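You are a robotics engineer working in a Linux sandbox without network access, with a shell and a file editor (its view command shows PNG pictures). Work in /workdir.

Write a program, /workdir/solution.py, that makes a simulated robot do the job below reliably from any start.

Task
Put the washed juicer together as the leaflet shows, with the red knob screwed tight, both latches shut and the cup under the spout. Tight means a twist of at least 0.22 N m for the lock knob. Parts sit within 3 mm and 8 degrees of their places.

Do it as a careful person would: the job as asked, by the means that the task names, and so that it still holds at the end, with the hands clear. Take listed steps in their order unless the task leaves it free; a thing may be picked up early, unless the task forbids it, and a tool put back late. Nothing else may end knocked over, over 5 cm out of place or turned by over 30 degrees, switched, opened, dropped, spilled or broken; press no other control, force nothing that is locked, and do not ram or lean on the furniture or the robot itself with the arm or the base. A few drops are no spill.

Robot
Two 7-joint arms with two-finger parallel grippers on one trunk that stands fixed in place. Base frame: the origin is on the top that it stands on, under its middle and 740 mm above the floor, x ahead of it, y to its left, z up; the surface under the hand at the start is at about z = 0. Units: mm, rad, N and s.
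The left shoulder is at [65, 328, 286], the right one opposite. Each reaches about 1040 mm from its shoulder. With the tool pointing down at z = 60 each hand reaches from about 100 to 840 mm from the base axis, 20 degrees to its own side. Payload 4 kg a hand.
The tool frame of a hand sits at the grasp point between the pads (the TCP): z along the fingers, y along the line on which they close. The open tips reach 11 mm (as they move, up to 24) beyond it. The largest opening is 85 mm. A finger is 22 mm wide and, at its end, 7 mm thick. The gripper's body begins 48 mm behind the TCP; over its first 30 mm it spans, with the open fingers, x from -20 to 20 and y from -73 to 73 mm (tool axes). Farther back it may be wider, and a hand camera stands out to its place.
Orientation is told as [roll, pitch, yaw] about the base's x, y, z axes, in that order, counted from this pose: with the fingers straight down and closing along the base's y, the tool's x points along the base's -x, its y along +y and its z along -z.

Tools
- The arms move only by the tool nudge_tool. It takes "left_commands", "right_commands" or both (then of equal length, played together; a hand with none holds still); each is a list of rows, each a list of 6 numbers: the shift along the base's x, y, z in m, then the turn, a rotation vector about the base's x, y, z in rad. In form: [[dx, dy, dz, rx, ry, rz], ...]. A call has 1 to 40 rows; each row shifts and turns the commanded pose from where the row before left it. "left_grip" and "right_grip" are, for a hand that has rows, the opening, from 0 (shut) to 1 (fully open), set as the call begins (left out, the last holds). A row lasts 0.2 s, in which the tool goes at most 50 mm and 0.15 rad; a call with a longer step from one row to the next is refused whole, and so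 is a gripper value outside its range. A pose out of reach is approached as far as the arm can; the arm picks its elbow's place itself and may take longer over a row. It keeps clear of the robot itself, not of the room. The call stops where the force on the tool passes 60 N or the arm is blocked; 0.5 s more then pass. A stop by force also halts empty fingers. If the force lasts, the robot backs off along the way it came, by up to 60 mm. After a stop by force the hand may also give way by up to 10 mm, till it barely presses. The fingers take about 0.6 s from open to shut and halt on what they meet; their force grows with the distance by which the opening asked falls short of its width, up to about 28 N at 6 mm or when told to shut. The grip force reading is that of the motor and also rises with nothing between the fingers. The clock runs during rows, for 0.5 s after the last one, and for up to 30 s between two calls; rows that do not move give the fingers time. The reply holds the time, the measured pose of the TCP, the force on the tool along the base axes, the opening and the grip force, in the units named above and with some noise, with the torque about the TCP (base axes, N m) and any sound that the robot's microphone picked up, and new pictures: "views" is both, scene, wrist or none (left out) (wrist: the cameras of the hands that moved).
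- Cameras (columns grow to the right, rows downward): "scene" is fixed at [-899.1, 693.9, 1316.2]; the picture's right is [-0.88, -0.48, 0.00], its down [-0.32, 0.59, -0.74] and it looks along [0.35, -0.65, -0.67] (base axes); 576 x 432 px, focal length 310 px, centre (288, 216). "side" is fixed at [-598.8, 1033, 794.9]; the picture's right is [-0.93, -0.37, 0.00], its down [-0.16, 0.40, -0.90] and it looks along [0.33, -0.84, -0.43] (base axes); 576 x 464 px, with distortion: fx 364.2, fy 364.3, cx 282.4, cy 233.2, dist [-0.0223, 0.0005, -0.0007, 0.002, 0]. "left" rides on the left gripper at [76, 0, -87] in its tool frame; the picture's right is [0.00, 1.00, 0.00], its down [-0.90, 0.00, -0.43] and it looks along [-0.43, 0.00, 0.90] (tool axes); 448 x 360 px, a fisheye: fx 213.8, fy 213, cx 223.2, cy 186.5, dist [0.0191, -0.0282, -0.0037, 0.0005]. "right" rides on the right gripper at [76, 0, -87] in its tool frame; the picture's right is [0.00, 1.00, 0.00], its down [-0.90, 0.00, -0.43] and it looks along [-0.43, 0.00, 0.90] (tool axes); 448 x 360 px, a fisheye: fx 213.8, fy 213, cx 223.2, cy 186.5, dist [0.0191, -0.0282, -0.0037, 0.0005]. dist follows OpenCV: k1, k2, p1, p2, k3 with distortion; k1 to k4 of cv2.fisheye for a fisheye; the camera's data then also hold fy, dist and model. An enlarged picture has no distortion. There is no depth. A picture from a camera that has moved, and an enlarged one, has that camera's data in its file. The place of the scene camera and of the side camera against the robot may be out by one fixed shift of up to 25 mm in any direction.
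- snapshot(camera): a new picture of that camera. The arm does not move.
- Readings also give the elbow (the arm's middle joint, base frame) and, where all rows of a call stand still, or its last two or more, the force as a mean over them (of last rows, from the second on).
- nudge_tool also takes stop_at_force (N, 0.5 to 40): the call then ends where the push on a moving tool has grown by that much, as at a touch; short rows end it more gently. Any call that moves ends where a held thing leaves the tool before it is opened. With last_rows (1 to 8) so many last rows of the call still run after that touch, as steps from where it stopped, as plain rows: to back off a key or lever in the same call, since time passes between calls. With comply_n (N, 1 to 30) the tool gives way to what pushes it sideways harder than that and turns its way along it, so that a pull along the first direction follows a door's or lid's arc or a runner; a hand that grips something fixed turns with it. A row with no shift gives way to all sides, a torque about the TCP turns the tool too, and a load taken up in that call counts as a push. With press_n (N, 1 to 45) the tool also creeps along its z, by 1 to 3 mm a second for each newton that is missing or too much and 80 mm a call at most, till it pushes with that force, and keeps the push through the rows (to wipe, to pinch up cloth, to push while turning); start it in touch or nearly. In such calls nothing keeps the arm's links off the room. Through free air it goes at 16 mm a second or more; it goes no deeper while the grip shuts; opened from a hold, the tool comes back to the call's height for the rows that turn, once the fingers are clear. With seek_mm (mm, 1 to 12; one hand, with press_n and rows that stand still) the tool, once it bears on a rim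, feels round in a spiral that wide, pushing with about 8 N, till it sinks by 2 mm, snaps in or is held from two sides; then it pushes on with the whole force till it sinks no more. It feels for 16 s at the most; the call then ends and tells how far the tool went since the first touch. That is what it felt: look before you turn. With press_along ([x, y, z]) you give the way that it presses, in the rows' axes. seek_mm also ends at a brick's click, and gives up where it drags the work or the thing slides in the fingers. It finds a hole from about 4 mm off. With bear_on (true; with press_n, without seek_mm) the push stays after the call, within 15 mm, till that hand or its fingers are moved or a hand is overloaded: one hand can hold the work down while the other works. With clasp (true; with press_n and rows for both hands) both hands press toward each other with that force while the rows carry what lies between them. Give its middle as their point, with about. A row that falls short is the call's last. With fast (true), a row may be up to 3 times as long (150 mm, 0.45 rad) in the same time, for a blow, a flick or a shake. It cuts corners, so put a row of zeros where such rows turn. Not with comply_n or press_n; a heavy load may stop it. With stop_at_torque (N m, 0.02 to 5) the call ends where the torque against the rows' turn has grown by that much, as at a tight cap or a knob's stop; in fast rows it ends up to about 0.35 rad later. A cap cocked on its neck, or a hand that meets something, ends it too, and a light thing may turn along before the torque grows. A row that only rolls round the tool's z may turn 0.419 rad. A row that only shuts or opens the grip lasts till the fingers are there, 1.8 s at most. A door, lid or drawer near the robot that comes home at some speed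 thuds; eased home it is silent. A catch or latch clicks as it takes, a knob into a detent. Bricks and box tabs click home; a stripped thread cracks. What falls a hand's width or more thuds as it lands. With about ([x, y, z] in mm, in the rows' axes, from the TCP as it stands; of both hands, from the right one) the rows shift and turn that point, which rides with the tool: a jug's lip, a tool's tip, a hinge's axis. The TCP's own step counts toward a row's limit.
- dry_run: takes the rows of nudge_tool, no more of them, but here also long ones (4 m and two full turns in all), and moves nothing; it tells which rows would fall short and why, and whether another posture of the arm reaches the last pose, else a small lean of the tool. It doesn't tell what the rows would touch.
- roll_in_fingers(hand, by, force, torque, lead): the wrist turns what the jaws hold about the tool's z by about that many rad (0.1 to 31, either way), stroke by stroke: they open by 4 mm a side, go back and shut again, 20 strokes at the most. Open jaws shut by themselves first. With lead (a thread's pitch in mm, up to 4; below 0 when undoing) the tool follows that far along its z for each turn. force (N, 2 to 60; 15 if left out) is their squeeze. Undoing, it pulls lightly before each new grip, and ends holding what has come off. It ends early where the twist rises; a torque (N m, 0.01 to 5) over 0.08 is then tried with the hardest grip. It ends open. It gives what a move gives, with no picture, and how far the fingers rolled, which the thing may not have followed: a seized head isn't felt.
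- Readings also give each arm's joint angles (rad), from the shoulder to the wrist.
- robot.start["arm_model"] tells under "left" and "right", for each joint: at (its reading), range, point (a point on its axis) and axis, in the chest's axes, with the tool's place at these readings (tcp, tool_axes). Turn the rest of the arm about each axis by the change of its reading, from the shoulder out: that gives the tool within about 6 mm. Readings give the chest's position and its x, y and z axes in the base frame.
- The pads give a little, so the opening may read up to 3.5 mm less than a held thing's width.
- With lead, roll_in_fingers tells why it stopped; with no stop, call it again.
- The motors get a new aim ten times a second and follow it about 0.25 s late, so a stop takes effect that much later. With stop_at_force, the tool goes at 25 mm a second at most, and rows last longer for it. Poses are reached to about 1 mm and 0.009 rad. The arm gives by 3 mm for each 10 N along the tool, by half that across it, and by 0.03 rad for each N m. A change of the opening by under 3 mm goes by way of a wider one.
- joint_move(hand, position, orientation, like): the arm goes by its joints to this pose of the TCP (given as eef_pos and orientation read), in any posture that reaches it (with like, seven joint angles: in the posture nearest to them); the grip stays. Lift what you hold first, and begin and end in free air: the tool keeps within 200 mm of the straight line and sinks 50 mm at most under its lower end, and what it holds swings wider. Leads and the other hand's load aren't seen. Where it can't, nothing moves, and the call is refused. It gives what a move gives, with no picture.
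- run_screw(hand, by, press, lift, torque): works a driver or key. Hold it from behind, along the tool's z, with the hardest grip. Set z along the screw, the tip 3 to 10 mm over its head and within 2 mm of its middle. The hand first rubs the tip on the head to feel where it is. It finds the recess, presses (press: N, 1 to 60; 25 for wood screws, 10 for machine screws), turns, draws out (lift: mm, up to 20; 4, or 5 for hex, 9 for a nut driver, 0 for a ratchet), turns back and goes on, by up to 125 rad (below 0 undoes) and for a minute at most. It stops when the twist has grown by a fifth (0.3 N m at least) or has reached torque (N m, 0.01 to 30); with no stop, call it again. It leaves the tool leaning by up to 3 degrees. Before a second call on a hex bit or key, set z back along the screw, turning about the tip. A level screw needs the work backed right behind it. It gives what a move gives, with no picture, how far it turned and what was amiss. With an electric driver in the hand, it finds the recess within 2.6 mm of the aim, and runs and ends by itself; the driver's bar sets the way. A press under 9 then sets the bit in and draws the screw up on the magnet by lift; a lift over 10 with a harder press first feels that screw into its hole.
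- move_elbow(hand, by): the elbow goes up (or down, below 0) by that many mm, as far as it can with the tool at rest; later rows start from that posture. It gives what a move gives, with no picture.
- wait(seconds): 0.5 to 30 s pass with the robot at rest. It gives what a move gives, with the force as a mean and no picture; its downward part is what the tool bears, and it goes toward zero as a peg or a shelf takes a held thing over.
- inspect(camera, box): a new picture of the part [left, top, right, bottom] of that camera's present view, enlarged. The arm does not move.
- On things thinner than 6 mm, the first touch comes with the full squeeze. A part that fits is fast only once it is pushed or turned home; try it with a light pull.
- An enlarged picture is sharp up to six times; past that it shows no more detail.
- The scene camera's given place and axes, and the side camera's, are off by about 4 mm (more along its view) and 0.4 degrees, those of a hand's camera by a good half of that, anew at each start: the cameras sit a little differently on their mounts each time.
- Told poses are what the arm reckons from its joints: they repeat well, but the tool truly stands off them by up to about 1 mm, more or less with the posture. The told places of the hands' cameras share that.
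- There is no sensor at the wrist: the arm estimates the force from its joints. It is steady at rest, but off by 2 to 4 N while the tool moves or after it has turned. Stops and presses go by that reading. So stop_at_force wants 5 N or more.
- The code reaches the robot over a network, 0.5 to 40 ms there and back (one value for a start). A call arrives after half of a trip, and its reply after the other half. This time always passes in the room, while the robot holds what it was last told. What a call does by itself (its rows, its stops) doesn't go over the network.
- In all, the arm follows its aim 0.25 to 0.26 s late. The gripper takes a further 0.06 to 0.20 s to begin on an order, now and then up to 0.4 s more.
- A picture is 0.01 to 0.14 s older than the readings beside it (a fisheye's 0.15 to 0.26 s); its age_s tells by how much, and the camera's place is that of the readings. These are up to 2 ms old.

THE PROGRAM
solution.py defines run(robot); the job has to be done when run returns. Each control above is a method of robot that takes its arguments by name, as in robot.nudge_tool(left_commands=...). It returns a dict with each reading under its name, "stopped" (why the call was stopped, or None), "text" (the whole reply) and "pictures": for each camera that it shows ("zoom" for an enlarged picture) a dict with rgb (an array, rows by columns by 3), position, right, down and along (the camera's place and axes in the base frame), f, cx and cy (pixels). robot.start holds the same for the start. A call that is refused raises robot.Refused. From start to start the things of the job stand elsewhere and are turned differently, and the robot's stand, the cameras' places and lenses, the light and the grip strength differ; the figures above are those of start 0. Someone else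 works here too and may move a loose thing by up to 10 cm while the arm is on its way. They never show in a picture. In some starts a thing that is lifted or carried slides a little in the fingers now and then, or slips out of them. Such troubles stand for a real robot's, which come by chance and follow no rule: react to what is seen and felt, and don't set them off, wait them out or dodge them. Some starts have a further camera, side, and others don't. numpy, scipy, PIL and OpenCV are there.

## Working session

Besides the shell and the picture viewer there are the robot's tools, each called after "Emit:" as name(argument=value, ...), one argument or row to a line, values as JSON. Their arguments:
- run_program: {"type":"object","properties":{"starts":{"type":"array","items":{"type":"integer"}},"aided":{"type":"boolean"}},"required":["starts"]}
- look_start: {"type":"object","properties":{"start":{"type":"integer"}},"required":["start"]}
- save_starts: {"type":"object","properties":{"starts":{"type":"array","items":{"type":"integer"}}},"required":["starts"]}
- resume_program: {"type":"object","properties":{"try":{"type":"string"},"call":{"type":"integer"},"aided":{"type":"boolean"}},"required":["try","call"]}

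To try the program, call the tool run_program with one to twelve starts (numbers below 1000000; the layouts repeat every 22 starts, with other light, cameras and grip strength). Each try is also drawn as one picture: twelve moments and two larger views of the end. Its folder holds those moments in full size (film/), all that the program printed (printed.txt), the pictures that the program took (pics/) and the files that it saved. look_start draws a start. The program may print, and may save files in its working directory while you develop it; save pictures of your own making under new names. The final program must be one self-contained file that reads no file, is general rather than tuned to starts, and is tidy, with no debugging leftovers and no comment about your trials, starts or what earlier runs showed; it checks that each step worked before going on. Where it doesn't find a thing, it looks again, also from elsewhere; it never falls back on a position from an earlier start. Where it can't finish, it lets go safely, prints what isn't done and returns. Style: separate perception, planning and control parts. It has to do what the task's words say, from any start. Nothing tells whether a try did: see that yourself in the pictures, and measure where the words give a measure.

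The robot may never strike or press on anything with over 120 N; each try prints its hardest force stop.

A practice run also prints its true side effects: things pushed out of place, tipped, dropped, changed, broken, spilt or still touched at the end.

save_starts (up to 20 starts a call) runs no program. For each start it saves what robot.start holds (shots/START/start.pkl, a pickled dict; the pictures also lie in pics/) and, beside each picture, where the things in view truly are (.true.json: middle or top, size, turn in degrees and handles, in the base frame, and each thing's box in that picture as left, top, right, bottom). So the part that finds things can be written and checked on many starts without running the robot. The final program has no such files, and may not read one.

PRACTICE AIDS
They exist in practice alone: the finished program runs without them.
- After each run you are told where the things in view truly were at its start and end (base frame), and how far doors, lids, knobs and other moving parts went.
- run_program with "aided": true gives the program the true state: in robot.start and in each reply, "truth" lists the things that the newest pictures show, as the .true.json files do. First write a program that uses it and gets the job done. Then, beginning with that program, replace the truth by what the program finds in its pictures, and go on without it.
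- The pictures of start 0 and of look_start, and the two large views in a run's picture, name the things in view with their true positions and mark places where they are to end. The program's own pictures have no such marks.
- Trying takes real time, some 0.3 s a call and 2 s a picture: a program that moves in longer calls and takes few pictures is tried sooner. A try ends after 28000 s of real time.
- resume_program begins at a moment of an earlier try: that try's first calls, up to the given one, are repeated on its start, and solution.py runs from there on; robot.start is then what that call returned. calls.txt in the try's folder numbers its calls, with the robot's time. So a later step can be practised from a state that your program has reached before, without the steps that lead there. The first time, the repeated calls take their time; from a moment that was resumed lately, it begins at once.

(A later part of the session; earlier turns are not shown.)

Emit:
run_program(
  starts=[146,147,148,149,150,151,152,153,154,155,156,157],
  aided=false,
)

```text
start 146: the program ran to its end; ended at 978 s after 500 calls; force stops 0; side effects: none; picture: runs/033_start146/film.png
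truly, at the start (base frame, mm): juicer motor unit middle [379.0, -217.0, 72.0], turned -89.0 degrees; pulp drawer middle [83.0, -533.0, 39.0], turned 57.0 degrees; juice bowl middle [350.0, -475.0, 23.0], turned -87.0 degrees; seal collar middle [122.0, 121.0, 8.0], turned -79.0 degrees; drive coupling middle [90.0, -56.0, 8.0], turned 88.0 degrees; mesh basket middle [584.0, -4.0, 19.0], turned -108.0 degrees; juicer cover middle [401.0, 208.0, 40.0], turned -73.0 degrees; feed dish middle [359.0, 4.0, 15.0], turned -94.0 degrees; food pusher middle [217.0, 287.0, 43.0], turned 88.0 degrees; spout tip middle [248.0, 71.0, 13.0], turned 1.0 degrees; tasting cup middle [195.0, -140.0, 40.0], turned -83.0 degrees; lock knob middle [212.0, -347.0, 11.0], turned -69.0 degrees; right lid latch middle [349.0, -306.0, 106.0], turned to 30.0 degrees (shut 0.0, open 30.0); left lid latch middle [345.0, -73.0, 106.0], turned to 30.0 degrees (shut 0.0, open 30.0); juicer leaflet middle [647.0, -327.0, 133.0], turned -90.0 degrees; crank middle [249.0, 394.0, 13.0], turned -90.0 degrees
truly, at the end (base frame, mm): juicer motor unit middle [379.0, -217.0, 72.0], turned -89.0 degrees; pulp drawer middle [290.0, -192.0, 49.0], turned -89.0 degrees; juice bowl middle [375.0, -207.0, 118.0], turned -89.0 degrees; seal collar middle [415.0, -189.0, 106.0], turned -168.0 degrees; drive coupling middle [414.0, -188.0, 122.0], turned 91.0 degrees; mesh basket middle [414.0, -188.0, 137.0], turned -149.0 degrees; juicer cover middle [375.0, -189.0, 174.0], turned -89.0 degrees; feed dish middle [415.0, -188.0, 213.0], turned -46.0 degrees; food pusher middle [415.0, -188.0, 205.0], turned 29.0 degrees; spout tip middle [417.0, -289.0, 114.0], turned -89.0 degrees; tasting cup middle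 [417.0, -294.0, 48.0], turned -69.0 degrees; lock knob middle [415.0, -189.0, 141.0], turned -69.0 degrees; thumb nut middle [195.0, 653.0, 8.0], turned -90.0 degrees; bridge bar middle [195.0, 743.0, 8.0], turned 0.0 degrees; thumb nut middle [195.0, 597.0, 8.0], turned -90.0 degrees; thumb nut middle [195.0, 541.0, 8.0], turned -90.0 degrees
truly, parts that move: right lid latch turns from 0 (shut) to 30 (open) degrees: 30 at the start, -0 to 30 on the way, 0 at the end; left lid latch turns from 0 (shut) to 30 (open) degrees: 30 at the start, -0 to 30 on the way, 0 at the end
Trying again: the basket slipped out of the fingers.
Trying again: the cover slipped out of the fingers.

start 147: the program ran to its end; ended at 1059 s after 515 calls; force stops 0; side effects: none; picture: runs/033_start147/film.png
truly, at the start (base frame, mm): juicer motor unit middle [324.0, -333.0, 72.0], turned -97.0 degrees; pulp drawer middle [145.0, -742.0, 39.0], turned -163.0 degrees; juice bowl middle [334.0, -589.0, 23.0], turned -92.0 degrees; seal collar middle [26.0, -112.0, 8.0], turned -165.0 degrees; drive coupling middle [87.0, -14.0, 8.0], turned -82.0 degrees; mesh basket middle [575.0, -174.0, 19.0], turned 63.0 degrees; juicer cover middle [429.0, 86.0, 40.0], turned 90.0 degrees; feed dish middle [269.0, -86.0, 15.0], turned -74.0 degrees; food pusher middle [186.0, 113.0, 43.0], turned -36.0 degrees; spout tip middle [50.0, -233.0, 13.0], turned -6.0 degrees; tasting cup middle [92.0, -519.0, 40.0], turned -113.0 degrees; lock knob middle [42.0, -448.0, 11.0], turned -168.0 degrees; right lid latch middle [281.0, -418.0, 106.0], turned to 30.0 degrees (shut 0.0, open 30.0); juicer leaflet middle [590.0, -515.0, 133.0], turned -90.0 degrees; left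 lid latch middle [310.0, -186.0, 106.0], turned to 30.0 degrees (shut 0.0, open 30.0); cane trough middle [450.0, 300.0, 12.0], turned -90.0 degrees
truly, at the end (base frame, mm): juicer motor unit middle [324.0, -333.0, 72.0], turned -97.0 degrees; pulp drawer middle [239.0, -295.0, 49.0], turned -98.0 degrees; juice bowl middle [322.0, -323.0, 118.0], turned -97.0 degrees; seal collar middle [363.0, -311.0, 106.0], turned -30.0 degrees; mesh basket middle [364.0, -311.0, 137.0], turned 23.0 degrees; juicer cover middle [324.0, -305.0, 174.0], turned -97.0 degrees; feed dish middle [364.0, -309.0, 213.0], turned -125.0 degrees; food pusher middle [363.0, -310.0, 205.0], turned -102.0 degrees; spout tip middle [351.0, -411.0, 114.0], turned -97.0 degrees; tasting cup middle [350.0, -418.0, 48.0], turned -104.0 degrees; lock knob middle [363.0, -311.0, 141.0], turned -116.0 degrees; bridge bar middle [145.0, 715.0, 8.0], turned 0.0 degrees; bridge bar middle [145.0, 593.0, 8.0], turned 0.0 degrees; thumb nut middle [145.0, 503.0, 8.0], turned -90.0 degrees; right lid latch middle [285.0, -385.0, 115.0], turned to 0.0 degrees (shut 0.0, open 30.0); gear guard middle [460.0, 786.0, 82.0], turned -90.0 degrees
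truly, parts that move: right lid latch turns from 0 (shut) to 30 (open) degrees: 30 at the start, -0 to 30 on the way, 0 at the end; left lid latch turns from 0 (shut) to 30 (open) degrees: 30 at the start, -0 to 30 on the way, 0 at the end
Trying again: the pulp drawer slipped out of the fingers.

start 148: the program ran to its end; ended at 957 s after 493 calls; force stops 0; side effects: none; picture: runs/033_start148/film.png
truly, at the start (base frame, mm): juicer motor unit middle [375.0, -419.0, 72.0], turned -95.0 degrees; pulp drawer middle [169.0, -791.0, 39.0], turned 131.0 degrees; juice bowl middle [384.0, -682.0, 23.0], turned -73.0 degrees; seal collar middle [159.0, -232.0, 8.0], turned -96.0 degrees; drive coupling middle [189.0, -354.0, 8.0], turned 101.0 degrees; mesh basket middle [466.0, -145.0, 19.0], turned 83.0 degrees; juicer cover middle [526.0, 28.0, 40.0], turned -88.0 degrees; feed dish middle [278.0, -206.0, 15.0], turned -93.0 degrees; food pusher middle [204.0, 54.0, 43.0], turned -50.0 degrees; spout tip middle [68.0, -71.0, 13.0], turned -23.0 degrees; tasting cup middle [70.0, -535.0, 40.0], turned -52.0 degrees; lock knob middle [207.0, -456.0, 11.0], turned 27.0 degrees; right lid latch middle [337.0, -505.0, 106.0], turned to 30.0 degrees (shut 0.0, open 30.0); left lid latch middle [356.0, -273.0, 106.0], turned to 30.0 degrees (shut 0.0, open 30.0); juicer leaflet middle [643.0, -540.0, 133.0], turned -90.0 degrees
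truly, at the end (base frame, mm): juicer motor unit middle [375.0, -419.0, 72.0], turned -95.0 degrees; pulp drawer middle [289.0, -383.0, 49.0], turned -95.0 degrees; juice bowl middle [373.0, -409.0, 118.0], turned -95.0 degrees; seal collar middle [414.0, -395.0, 106.0], turned -26.0 degrees; drive coupling middle [414.0, -395.0, 122.0], turned 145.0 degrees; mesh basket middle [414.0, -395.0, 137.0], turned 25.0 degrees; juicer cover middle [374.0, -391.0, 174.0], turned -95.0 degrees; feed dish middle [415.0, -395.0, 213.0], turned -124.0 degrees; food pusher middle [415.0, -394.0, 205.0], turned -131.0 degrees; spout tip middle [406.0, -495.0, 114.0], turned -95.0 degrees; tasting cup middle [405.0, -500.0, 48.0], turned 109.0 degrees; lock knob middle [414.0, -395.0, 141.0], turned 66.0 degrees; black bearing block middle [202.0, 755.0, 18.0], turned -90.0 degrees; bridge bar middle [195.0, 665.0, 8.0], turned 0.0 degrees; right lid latch middle [339.0, -473.0, 115.0], turned to 0.0 degrees (shut 0.0, open 30.0); bridge bar middle [195.0, 543.0, 8.0], turned 0.0 degrees
truly, parts that move: right lid latch turns from 0 (shut) to 30 (open) degrees: 30 at the start, -0 to 30 on the way, 0 at the end; left lid latch turns from 0 (shut) to 30 (open) degrees: 30 at the start, -0 to 30 on the way, 0 at the end

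start 149: the program ran to its end; ended at 1215 s after 609 calls; force stops 0; side effects: none; picture: runs/033_start149/film.png
truly, at the start (base frame, mm): juicer motor unit middle [368.0, -233.0, 72.0], turned -86.0 degrees; pulp drawer middle [133.0, -467.0, 39.0], turned 7.0 degrees; juice bowl middle [415.0, -468.0, 23.0], turned -90.0 degrees; seal collar middle [126.0, -41.0, 8.0], turned 132.0 degrees; drive coupling middle [138.0, -132.0, 8.0], turned -39.0 degrees; mesh basket middle [641.0, 3.0, 19.0], turned -55.0 degrees; juicer cover middle [443.0, 219.0, 40.0], turned -95.0 degrees; feed dish middle [365.0, 8.0, 15.0], turned -162.0 degrees; food pusher middle [106.0, 125.0, 43.0], turned 21.0 degrees; spout tip middle [176.0, 151.0, 13.0], turned -1.0 degrees; tasting cup middle [247.0, -518.0, 40.0], turned -149.0 degrees; lock knob middle [176.0, -253.0, 11.0], turned -178.0 degrees; right lid latch middle [342.0, -324.0, 106.0], turned to 30.0 degrees (shut 0.0, open 30.0); juicer leaflet middle [645.0, -341.0, 133.0], turned -89.0 degrees; left lid latch middle [327.0, -91.0, 106.0], turned to 30.0 degrees (shut 0.0, open 30.0); cane trough middle [500.0, 450.0, 12.0], turned -90.0 degrees
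truly, at the end (base frame, mm): juicer motor unit middle [368.0, -233.0, 72.0], turned -86.0 degrees; pulp drawer middle [278.0, -211.0, 49.0], turned -86.0 degrees; juice bowl middle [364.0, -223.0, 118.0], turned -86.0 degrees; seal collar middle [403.0, -203.0, 106.0], turned 90.0 degrees; drive coupling middle [403.0, -203.0, 122.0], turned -26.0 degrees; mesh basket middle [403.0, -204.0, 137.0], turned -86.0 degrees; juicer cover middle [363.0, -205.0, 174.0], turned -85.0 degrees; feed dish middle [404.0, -202.0, 213.0], turned -114.0 degrees; food pusher middle [404.0, -202.0, 205.0], turned -64.0 degrees; spout tip middle [410.0, -303.0, 114.0], turned -86.0 degrees; tasting cup middle [410.0, -309.0, 48.0], turned -23.0 degrees; lock knob middle [403.0, -203.0, 141.0], turned -177.0 degrees; thumb nut middle [195.0, 653.0, 8.0], turned -90.0 degrees; bridge bar middle [195.0, 743.0, 8.0], turned 0.0 degrees; thumb nut middle [195.0, 597.0, 8.0], turned -90.0 degrees; thumb nut middle [195.0, 541.0, 8.0], turned -90.0 degrees
truly, parts that move: right lid latch turns from 0 (shut) to 30 (open) degrees: 30 at the start, -0 to 30 on the way, 0 at the end; left lid latch turns from 0 (shut) to 30 (open) degrees: 30 at the start, -0 to 30 on the way, 0 at the end
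Trying again: the pulp drawer slipped out of the fingers.

start 150: the program ran to its end; ended at 1062 s after 484 calls; force stops 0; side effects: none; picture: runs/033_start150/film.png
truly, at the start (base frame, mm): juicer motor unit middle [328.0, -277.0, 72.0], turned -172.0 degrees; pulp drawer middle [215.0, -501.0, 39.0], turned -15.0 degrees; juice bowl middle [384.0, -549.0, 23.0], turned 174.0 degrees; seal collar middle [243.0, 107.0, 8.0], turned -142.0 degrees; drive coupling middle [146.0, -148.0, 8.0], turned 8.0 degrees; mesh basket middle [438.0, -55.0, 19.0], turned 150.0 degrees; juicer cover middle [420.0, 185.0, 40.0], turned -94.0 degrees; feed dish middle [202.0, -34.0, 15.0], turned -110.0 degrees; food pusher middle [243.0, 222.0, 43.0], turned 158.0 degrees; spout tip middle [105.0, 85.0, 13.0], turned 94.0 degrees; tasting cup middle [103.0, -234.0, 40.0], turned -176.0 degrees; lock knob middle [81.0, -43.0, 11.0], turned -68.0 degrees; left lid latch middle [466.0, -225.0, 106.0], turned to 30.0 degrees (shut 0.0, open 30.0); juicer leaflet middle [597.0, -400.0, 133.0], turned -90.0 degrees; right lid latch middle [235.0, -259.0, 106.0], turned to 30.0 degrees (shut 0.0, open 30.0); cane trough middle [450.0, 400.0, 12.0], turned -90.0 degrees
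truly, at the end (base frame, mm): juicer motor unit middle [328.0, -277.0, 72.0], turned -172.0 degrees; pulp drawer middle [344.0, -184.0, 49.0], turned -171.0 degrees; juice bowl middle [337.0, -272.0, 118.0], turned -171.0 degrees; seal collar middle [361.0, -309.0, 106.0], turned 151.0 degrees; drive coupling middle [360.0, -309.0, 122.0], turned 69.0 degrees; mesh basket middle [360.0, -310.0, 137.0], turned 128.0 degrees; juicer cover middle [355.0, -269.0, 174.0], turned -171.0 degrees; feed dish middle [361.0, -310.0, 213.0], turned 7.0 degrees; food pusher middle [361.0, -309.0, 205.0], turned 92.0 degrees; spout tip middle [261.0, -324.0, 114.0], turned -172.0 degrees; tasting cup middle [254.0, -324.0, 48.0], turned -63.0 degrees; lock knob middle [361.0, -309.0, 141.0], turned -90.0 degrees; bridge bar middle [145.0, 693.0, 8.0], turned 0.0 degrees; thumb nut middle [145.0, 603.0, 8.0], turned -90.0 degrees; thumb nut middle [145.0, 547.0, 8.0], turned -90.0 degrees; thumb nut middle [145.0, 491.0, 8.0], turned -90.0 degrees
truly, parts that move: left lid latch turns from 0 (shut) to 30 (open) degrees: 30 at the start, -0 to 30 on the way, 0 at the end; right lid latch turns from 0 (shut) to 30 (open) degrees: 30 at the start, -0 to 30 on the way, 0 at the end

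start 151: the program ran to its end; ended at 856 s after 413 calls; force stops 0; side effects: none; picture: runs/033_start151/film.png
truly, at the start (base frame, mm): juicer motor unit middle [340.0, -330.0, 72.0], turned -96.0 degrees; pulp drawer middle [167.0, -619.0, 39.0], turned 137.0 degrees; juice bowl middle [371.0, -591.0, 23.0], turned -96.0 degrees; seal collar middle [78.0, -111.0, 8.0], turned 128.0 degrees; drive coupling middle [123.0, -215.0, 8.0], turned 1.0 degrees; mesh basket middle [581.0, -138.0, 19.0], turned 164.0 degrees; juicer cover middle [449.0, 126.0, 40.0], turned -83.0 degrees; feed dish middle [341.0, -106.0, 15.0], turned -132.0 degrees; food pusher middle [164.0, 22.0, 43.0], turned -66.0 degrees; spout tip middle [67.0, 115.0, 13.0], turned 144.0 degrees; tasting cup middle [128.0, -453.0, 40.0], turned 1.0 degrees; lock knob middle [515.0, -421.0, 11.0], turned -122.0 degrees; juicer leaflet middle [647.0, -450.0, 133.0], turned -90.0 degrees; right lid latch middle [300.0, -415.0, 106.0], turned to 30.0 degrees (shut 0.0, open 30.0); left lid latch middle [322.0, -183.0, 106.0], turned to 30.0 degrees (shut 0.0, open 30.0); cane trough middle [500.0, 350.0, 12.0], turned -90.0 degrees
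truly, at the end (base frame, mm): juicer motor unit middle [340.0, -330.0, 72.0], turned -96.0 degrees; pulp drawer middle [254.0, -296.0, 49.0], turned -95.0 degrees; juice bowl middle [337.0, -320.0, 118.0], turned -95.0 degrees; seal collar middle [379.0, -306.0, 106.0], turned -88.0 degrees; drive coupling middle [379.0, -306.0, 122.0], turned 24.0 degrees; mesh basket middle [380.0, -307.0, 137.0], turned 144.0 degrees; juicer cover middle [339.0, -302.0, 174.0], turned -95.0 degrees; feed dish middle [380.0, -307.0, 213.0], turned -171.0 degrees; food pusher middle [379.0, -306.0, 205.0], turned -132.0 degrees; spout tip middle [370.0, -406.0, 114.0], turned -95.0 degrees; tasting cup middle [370.0, -413.0, 48.0], turned -5.0 degrees; lock knob middle [379.0, -306.0, 141.0], turned -134.0 degrees; bridge bar middle [195.0, 643.0, 8.0], turned 0.0 degrees; bridge bar middle [195.0, 765.0, 8.0], turned 0.0 degrees; thumb nut middle [195.0, 553.0, 8.0], turned -90.0 degrees; thumb nut middle [195.0, 497.0, 8.0], turned -90.0 degrees
truly, parts that move: right lid latch turns from 0 (shut) to 30 (open) degrees: 30 at the start, -0 to 30 on the way, 0 at the end; left lid latch turns from 0 (shut) to 30 (open) degrees: 30 at the start, 0 to 30 on the way, 0 at the end

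start 152: the program ran to its end; ended at 1022 s after 529 calls; force stops 0; side effects: none; picture: runs/033_start152/film.png
truly, at the start (base frame, mm): juicer motor unit middle [372.0, -431.0, 72.0], turned -176.0 degrees; pulp drawer middle [238.0, -739.0, 39.0], turned 97.0 degrees; juice bowl middle [429.0, -727.0, 23.0], turned -179.0 degrees; seal collar middle [145.0, -38.0, 8.0], turned -33.0 degrees; drive coupling middle [185.0, -376.0, 8.0], turned -71.0 degrees; mesh basket middle [477.0, -190.0, 19.0], turned -94.0 degrees; juicer cover middle [404.0, 14.0, 40.0], turned -97.0 degrees; feed dish middle [313.0, -180.0, 15.0], turned -173.0 degrees; food pusher middle [75.0, -226.0, 43.0], turned -28.0 degrees; spout tip middle [198.0, -527.0, 13.0], turned 52.0 degrees; tasting cup middle [36.0, -584.0, 40.0], turned 133.0 degrees; lock knob middle [78.0, -503.0, 11.0], turned 114.0 degrees; left lid latch middle [514.0, -390.0, 106.0], turned to 30.0 degrees (shut 0.0, open 30.0); right lid latch middle [281.0, -406.0, 106.0], turned to 30.0 degrees (shut 0.0, open 30.0); juicer leaflet middle [646.0, -543.0, 133.0], turned -89.0 degrees
truly, at the end (base frame, mm): juicer motor unit middle [372.0, -431.0, 72.0], turned -176.0 degrees; pulp drawer middle [393.0, -341.0, 49.0], turned -176.0 degrees; juice bowl middle [382.0, -427.0, 118.0], turned -176.0 degrees; seal collar middle [402.0, -466.0, 106.0], turned -120.0 degrees; drive coupling middle [403.0, -466.0, 122.0], turned -56.0 degrees; mesh basket middle [403.0, -466.0, 137.0], turned -116.0 degrees; juicer cover middle [400.0, -425.0, 174.0], turned -176.0 degrees; feed dish middle [403.0, -465.0, 213.0], turned 123.0 degrees; food pusher middle [402.0, -465.0, 205.0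], turned 144.0 degrees; spout tip middle [302.0, -473.0, 114.0], turned -176.0 degrees; tasting cup middle [297.0, -473.0, 48.0], turned -148.0 degrees; lock knob middle [402.0, -466.0, 141.0], turned 163.0 degrees; black bearing block middle [202.0, 755.0, 18.0], turned -90.0 degrees; bridge bar middle [195.0, 665.0, 8.0], turned 0.0 degrees; bridge bar middle [195.0, 543.0, 8.0], turned 0.0 degrees; right lid latch middle [314.0, -404.0, 115.0], turned to 0.0 degrees (shut 0.0, open 30.0)
truly, parts that move: left lid latch turns from 0 (shut) to 30 (open) degrees: 30 at the start, -0 to 30 on the way, 0 at the end; right lid latch turns from 0 (shut) to 30 (open) degrees: 30 at the start, -0 to 30 on the way, 0 at the end
Trying again: the bowl slipped out of the fingers.
Trying again: the feed dish slipped out of the fingers.

start 153: the program ran to its end; ended at 1224 s after 665 calls; force stops 0; side effects: none; picture: runs/033_start153/film.png
truly, at the start (base frame, mm): juicer motor unit middle [395.0, -686.0, 72.0], turned -98.0 degrees; pulp drawer middle [129.0, -1021.0, 39.0], turned -160.0 degrees; juice bowl middle [422.0, -965.0, 23.0], turned -90.0 degrees; seal collar middle [193.0, -389.0, 8.0], turned 69.0 degrees; drive coupling middle [210.0, -558.0, 8.0], turned 83.0 degrees; mesh basket middle [391.0, -466.0, 19.0], turned -7.0 degrees; juicer cover middle [399.0, -289.0, 40.0], turned -79.0 degrees; feed dish middle [167.0, -702.0, 15.0], turned 44.0 degrees; food pusher middle [84.0, -514.0, 43.0], turned 85.0 degrees; spout tip middle [177.0, -321.0, 13.0], turned -16.0 degrees; tasting cup middle [233.0, -887.0, 40.0], turned -147.0 degrees; lock knob middle [154.0, -820.0, 11.0], turned -149.0 degrees; right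 lid latch middle [352.0, -770.0, 106.0], turned to 30.0 degrees (shut 0.0, open 30.0); cane mill leaflet middle [647.0, 100.0, 133.0], turned -90.0 degrees; cane trough middle [500.0, -50.0, 12.0], turned -90.0 degrees; cane trough middle [395.0, -50.0, 12.0], turned -90.0 degrees
truly, at the end (base frame, mm): juicer motor unit middle [395.0, -686.0, 72.0], turned -98.0 degrees; pulp drawer middle [311.0, -647.0, 49.0], turned -98.0 degrees; juice bowl middle [393.0, -675.0, 118.0], turned -98.0 degrees; seal collar middle [434.0, -663.0, 106.0], turned -89.0 degrees; drive coupling middle [435.0, -663.0, 122.0], turned 142.0 degrees; mesh basket middle [434.0, -662.0, 137.0], turned -38.0 degrees; juicer cover middle [395.0, -657.0, 174.0], turned -97.0 degrees; feed dish middle [434.0, -663.0, 213.0], turned 37.0 degrees; food pusher middle [434.0, -662.0, 205.0], turned 18.0 degrees; spout tip middle [421.0, -763.0, 114.0], turned -98.0 degrees; tasting cup middle [420.0, -770.0, 48.0], turned -126.0 degrees; lock knob middle [435.0, -663.0, 141.0], turned -130.0 degrees; right lid latch middle [356.0, -737.0, 115.0], turned to 0.0 degrees (shut 0.0, open 30.0); left lid latch middle [379.0, -571.0, 115.0], turned to 0.0 degrees (shut 0.0, open 30.0); white bearing block middle [202.0, 675.0, 26.0], turned -90.0 degrees; black bearing block middle [202.0, 620.0, 18.0], turned -90.0 degrees
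truly, parts that move: right lid latch turns from 0 (shut) to 30 (open) degrees: 30 at the start, -0 to 30 on the way, 0 at the end; left lid latch turns from 0 (shut) to 30 (open) degrees: 30 at the start, -0 to 30 on the way, 0 at the end
Trying again: the pulp drawer is not where it was.
Trying again: the bowl slipped out of the fingers.

start 154: the program ran to its end; ended at 1090 s after 583 calls; force stops 0; side effects: none; picture: runs/033_start154/film.png
truly, at the start (base frame, mm): juicer motor unit middle [361.0, -184.0, 72.0], turned -89.0 degrees; pulp drawer middle [43.0, -518.0, 39.0], turned 139.0 degrees; juice bowl middle [404.0, -468.0, 23.0], turned -166.0 degrees; seal collar middle [138.0, 223.0, 8.0], turned -45.0 degrees; drive coupling middle [207.0, -19.0, 8.0], turned 67.0 degrees; mesh basket middle [594.0, -23.0, 19.0], turned 125.0 degrees; juicer cover middle [479.0, 240.0, 40.0], turned -73.0 degrees; feed dish middle [334.0, 30.0, 15.0], turned -94.0 degrees; food pusher middle [274.0, 183.0, 43.0], turned -34.0 degrees; spout tip middle [122.0, 119.0, 13.0], turned -122.0 degrees; tasting cup middle [174.0, -304.0, 40.0], turned -82.0 degrees; lock knob middle [509.0, -174.0, 11.0], turned -86.0 degrees; left lid latch middle [328.0, -40.0, 106.0], turned to 30.0 degrees (shut 0.0, open 30.0); right lid latch middle [331.0, -273.0, 106.0], turned to 30.0 degrees (shut 0.0, open 30.0); crank middle [249.0, 394.0, 13.0], turned -90.0 degrees; juicer leaflet middle [646.0, -391.0, 133.0], turned -90.0 degrees
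truly, at the end (base frame, mm): juicer motor unit middle [361.0, -184.0, 72.0], turned -89.0 degrees; pulp drawer middle [272.0, -158.0, 49.0], turned -89.0 degrees; juice bowl middle [358.0, -174.0, 118.0], turned -89.0 degrees; seal collar middle [398.0, -155.0, 106.0], turned -44.0 degrees; drive coupling middle [398.0, -155.0, 122.0], turned 31.0 degrees; mesh basket middle [397.0, -155.0, 137.0], turned 91.0 degrees; juicer cover middle [358.0, -156.0, 174.0], turned -89.0 degrees; feed dish middle [398.0, -155.0, 213.0], turned -125.0 degrees; food pusher middle [398.0, -156.0, 205.0], turned -147.0 degrees; spout tip middle [399.0, -257.0, 114.0], turned -90.0 degrees; tasting cup middle [399.0, -262.0, 48.0], turned -33.0 degrees; lock knob middle [397.0, -155.0, 141.0], turned -23.0 degrees; thumb nut middle [195.0, 653.0, 8.0], turned -90.0 degrees; bridge bar middle [195.0, 743.0, 8.0], turned 0.0 degrees; thumb nut middle [195.0, 597.0, 8.0], turned -90.0 degrees; thumb nut middle [195.0, 541.0, 8.0], turned -90.0 degrees
truly, parts that move: left lid latch turns from 0 (shut) to 30 (open) degrees: 30 at the start, -0 to 30 on the way, 0 at the end; right lid latch turns from 0 (shut) to 30 (open) degrees: 30 at the start, -0 to 30 on the way, 0 at the end
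Trying again: the pusher slipped out of the fingers.

start 155: the program ran to its end; ended at 991 s after 500 calls; force stops 0; side effects: none; picture: runs/033_start155/film.png
truly, at the start (base frame, mm): juicer motor unit middle [357.0, -219.0, 72.0], turned 91.0 degrees; pulp drawer middle [-34.0, -448.0, 39.0], turned 18.0 degrees; juice bowl middle [362.0, -471.0, 23.0], turned -94.0 degrees; seal collar middle [183.0, 50.0, 8.0], turned -134.0 degrees; drive coupling middle [144.0, -153.0, 8.0], turned -87.0 degrees; mesh basket middle [516.0, -22.0, 19.0], turned 100.0 degrees; juicer cover middle [387.0, 194.0, 40.0], turned -91.0 degrees; feed dish middle [312.0, 34.0, 15.0], turned -97.0 degrees; food pusher middle [50.0, 214.0, 43.0], turned 162.0 degrees; spout tip middle [172.0, -44.0, 13.0], turned -26.0 degrees; tasting cup middle [156.0, -435.0, 40.0], turned -41.0 degrees; lock knob middle [79.0, -516.0, 11.0], turned 24.0 degrees; left lid latch middle [391.0, -363.0, 106.0], turned to 30.0 degrees (shut 0.0, open 30.0); right lid latch middle [387.0, -130.0, 106.0], turned to 30.0 degrees (shut 0.0, open 30.0); juicer leaflet middle [597.0, -400.0, 133.0], turned -90.0 degrees; cane trough middle [450.0, 400.0, 12.0], turned -90.0 degrees
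truly, at the end (base frame, mm): juicer motor unit middle [356.0, -219.0, 72.0], turned 91.0 degrees; pulp drawer middle [446.0, -246.0, 49.0], turned 91.0 degrees; juice bowl middle [360.0, -229.0, 118.0], turned 91.0 degrees; seal collar middle [321.0, -248.0, 106.0], turned -163.0 degrees; drive coupling middle [320.0, -248.0, 122.0], turned -28.0 degrees; mesh basket middle [320.0, -249.0, 137.0], turned 92.0 degrees; juicer cover middle [361.0, -247.0, 174.0], turned 91.0 degrees; feed dish middle [321.0, -249.0, 213.0], turned -128.0 degrees; food pusher middle [322.0, -248.0, 205.0], turned 133.0 degrees; spout tip middle [318.0, -147.0, 114.0], turned 91.0 degrees; tasting cup middle [318.0, -140.0, 48.0], turned 125.0 degrees; lock knob middle [320.0, -248.0, 141.0], turned 50.0 degrees; bridge bar middle [145.0, 693.0, 8.0], turned 0.0 degrees; thumb nut middle [145.0, 603.0, 8.0], turned -90.0 degrees; bridge bar middle [145.0, 815.0, 8.0], turned 0.0 degrees; thumb nut middle [145.0, 547.0, 8.0], turned -90.0 degrees
truly, parts that move: left lid latch turns from 0 (shut) to 30 (open) degrees: 30 at the start, -0 to 30 on the way, 0 at the end; right lid latch turns from 0 (shut) to 30 (open) degrees: 30 at the start, -0 to 30 on the way, 0 at the end

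start 156: the program ran to its end; ended at 982 s after 501 calls; force stops 0; side effects: none; picture: runs/033_start156/film.png
truly, at the start (base frame, mm): juicer motor unit middle [366.0, -289.0, 72.0], turned -90.0 degrees; pulp drawer middle [165.0, -444.0, 39.0], turned -2.0 degrees; juice bowl middle [384.0, -592.0, 23.0], turned -88.0 degrees; seal collar middle [129.0, -2.0, 8.0], turned -176.0 degrees; drive coupling middle [185.0, -115.0, 8.0], turned 37.0 degrees; mesh basket middle [565.0, -118.0, 19.0], turned 10.0 degrees; juicer cover middle [438.0, 118.0, 40.0], turned -93.0 degrees; feed dish middle [394.0, -58.0, 15.0], turned -85.0 degrees; food pusher middle [128.0, 225.0, 43.0], turned -155.0 degrees; spout tip middle [285.0, -88.0, 13.0], turned 139.0 degrees; tasting cup middle [196.0, -303.0, 40.0], turned 74.0 degrees; lock knob middle [434.0, -439.0, 11.0], turned 63.0 degrees; right lid latch middle [334.0, -377.0, 106.0], turned to 30.0 degrees (shut 0.0, open 30.0); left lid latch middle [334.0, -144.0, 106.0], turned to 30.0 degrees (shut 0.0, open 30.0); juicer leaflet middle [647.0, -450.0, 133.0], turned -90.0 degrees; cane trough middle [500.0, 350.0, 12.0], turned -90.0 degrees
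truly, at the end (base frame, mm): juicer motor unit middle [366.0, -289.0, 72.0], turned -90.0 degrees; pulp drawer middle [277.0, -260.0, 49.0], turned -90.0 degrees; juice bowl middle [362.0, -279.0, 118.0], turned -90.0 degrees; seal collar middle [403.0, -261.0, 106.0], turned 141.0 degrees; drive coupling middle [402.0, -260.0, 122.0], turned 31.0 degrees; mesh basket middle [403.0, -260.0, 137.0], turned 31.0 degrees; juicer cover middle [362.0, -260.0, 174.0], turned -90.0 degrees; feed dish middle [403.0, -260.0, 213.0], turned -115.0 degrees; food pusher middle [402.0, -260.0, 205.0], turned 119.0 degrees; spout tip middle [402.0, -362.0, 114.0], turned -90.0 degrees; tasting cup middle [402.0, -367.0, 48.0], turned 120.0 degrees; lock knob middle [402.0, -261.0, 141.0], turned 75.0 degrees; bridge bar middle [195.0, 643.0, 8.0], turned 0.0 degrees; bridge bar middle [195.0, 765.0, 8.0], turned 0.0 degrees; thumb nut middle [195.0, 553.0, 8.0], turned -90.0 degrees; thumb nut middle [195.0, 497.0, 8.0], turned -90.0 degrees
truly, parts that move: right lid latch turns from 0 (shut) to 30 (open) degrees: 30 at the start, -0 to 30 on the way, 0 at the end; left lid latch turns from 0 (shut) to 30 (open) degrees: 30 at the start, -0 to 30 on the way, 0 at the end
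Trying again: the fingers missed the pusher.

start 157: the program ran to its end; ended at 903 s after 453 calls; force stops 0; side effects: none; picture: runs/033_start157/film.png
truly, at the start (base frame, mm): juicer motor unit middle [410.0, -242.0, 72.0], turned 89.0 degrees; pulp drawer middle [69.0, -459.0, 39.0], turned 172.0 degrees; juice bowl middle [420.0, -633.0, 23.0], turned -179.0 degrees; seal collar middle [177.0, -114.0, 8.0], turned 124.0 degrees; drive coupling middle [309.0, 136.0, 8.0], turned 23.0 degrees; mesh basket middle [470.0, -55.0, 19.0], turned -90.0 degrees; juicer cover middle [492.0, 113.0, 40.0], turned 96.0 degrees; feed dish middle [325.0, -55.0, 15.0], turned -90.0 degrees; food pusher middle [143.0, 123.0, 43.0], turned -71.0 degrees; spout tip middle [119.0, 36.0, 13.0], turned -159.0 degrees; tasting cup middle [186.0, -513.0, 40.0], turned 43.0 degrees; lock knob middle [344.0, -440.0, 11.0], turned 128.0 degrees; left lid latch middle [439.0, -387.0, 106.0], turned to 30.0 degrees (shut 0.0, open 30.0); right lid latch middle [444.0, -154.0, 106.0], turned to 30.0 degrees (shut 0.0, open 30.0); juicer leaflet middle [647.0, -450.0, 133.0], turned -90.0 degrees
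truly, at the end (base frame, mm): juicer motor unit middle [410.0, -242.0, 72.0], turned 89.0 degrees; pulp drawer middle [499.0, -272.0, 49.0], turned 89.0 degrees; juice bowl middle [414.0, -252.0, 118.0], turned 89.0 degrees; seal collar middle [374.0, -270.0, 106.0], turned 63.0 degrees; drive coupling middle [374.0, -269.0, 122.0], turned -31.0 degrees; mesh basket middle [374.0, -269.0, 137.0], turned -91.0 degrees; juicer cover middle [414.0, -270.0, 174.0], turned 90.0 degrees; feed dish middle [374.0, -269.0, 213.0], turned -119.0 degrees; food pusher middle [375.0, -270.0, 205.0], turned -132.0 degrees; spout tip middle [375.0, -169.0, 114.0], turned 90.0 degrees; tasting cup middle [375.0, -164.0, 48.0], turned -4.0 degrees; lock knob middle [373.0, -269.0, 141.0], turned 134.0 degrees; bridge bar middle [195.0, 643.0, 8.0], turned 0.0 degrees; bridge bar middle [195.0, 765.0, 8.0], turned 0.0 degrees; thumb nut middle [195.0, 553.0, 8.0], turned -90.0 degrees; thumb nut middle [195.0, 497.0, 8.0], turned -90.0 degrees
truly, parts that move: left lid latch turns from 0 (shut) to 30 (open) degrees: 30 at the start, -0 to 30 on the way, 0 at the end; right lid latch turns from 0 (shut) to 30 (open) degrees: 30 at the start, -0 to 30 on the way, 0 at the end
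```

```bash
cd /workdir; cmp solution.py tools/final1.py.txt && echo same; ls runs/033_start146 runs/033_start146/film; ls runs/033_start146/pics | wc -l; ls runs/033_start146/pics | tail -6; tail -5 runs/033_start146/calls.txt | cut -c1-200; grep -n "roll_in" runs/033_start146/calls.txt | cut -c1-300; cat tools/endst.py
```

```text
same
runs/033_start146:
calls.txt
film
film.png
pics
printed.txt
solution.py

runs/033_start146/film:
00_0s.png
01_37s.png
02_95s.png
03_130s.png
04_164s.png
05_206s.png
06_283s.png
07_351s.png
08_446s.png
09_654s.png
10_823s.png
11_978s.png
350
539_zoom.json
539_zoom.png
541_zoom.json
541_zoom.png
543_zoom.json
543_zoom.png
496 972.6 s wait
497 972.7 s inspect
498 973.9 s wait
499 974.0 s inspect
500 977.5 s joint_move
333:333 582.3 s roll_in_fingers
334:334 653.9 s roll_in_fingers
335:335 703.2 s roll_in_fingers
336:336 714.8 s roll_in_fingers
"""true end state against the seats: endst.py 'run glob' [v]"""
from common import *
import glob,json,collections
W=collections.defaultdict(list)
for d in sorted(glob.glob('/workdir/runs/'+sys.argv[1])):
    L=[l for l in open(d+'/log.txt') if l.startswith('TRUTH')]
    if not L: continue
    T=json.loads(L[-1][6:])
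    if T['food pusher']['centre'][2]<190: print(d[-12:],'unfinished'); continue
    M=tpose(T['juicer motor unit'],NAMES['juicer motor unit'][1]); P={MOTOR:M}; bad=[]
    for p in PARTS:
        n=[k for k,v in NAMES.items() if v[0] is p][0]; t=T[n]; P[p]=P[p.mate]@p.seat
        c=apply(inverse(M),(upright(*t['centre'],math.radians(t['yaw']))@shift(*NAMES[n][1],-t['size'][2]/2))[:3,3])-apply(inverse(M),P[p][:3,3])
        ref=T['drive coupling']['yaw'] if p is BASKET else T['juicer motor unit']['yaw']
        y=math.degrees(wrap(math.radians(t['yaw']-ref),p.period)) if p.period else 0
        W[p.name].append([*c,np.linalg.norm(c),t['tilt'],y])
        if np.linalg.norm(c)>2.9 or t['tilt']>5 or abs(y)>5: bad.append(f"{p.name} {np.round(c,1)} t{t['tilt']} y{y:.0f}")
    if len(sys.argv)>2: print(d[-12:],'tip',T['spout tip']['tilt'],[T[k]['now'] for k in T if 'latch' in k],bad)
np.set_printoptions(precision=1,suppress=True,linewidth=200)
for n,v in W.items(): v=np.array(v); print(f'{n:12}',len(v),'mean',v.mean(0),'min',v.min(0),'max',v.max(0))
```

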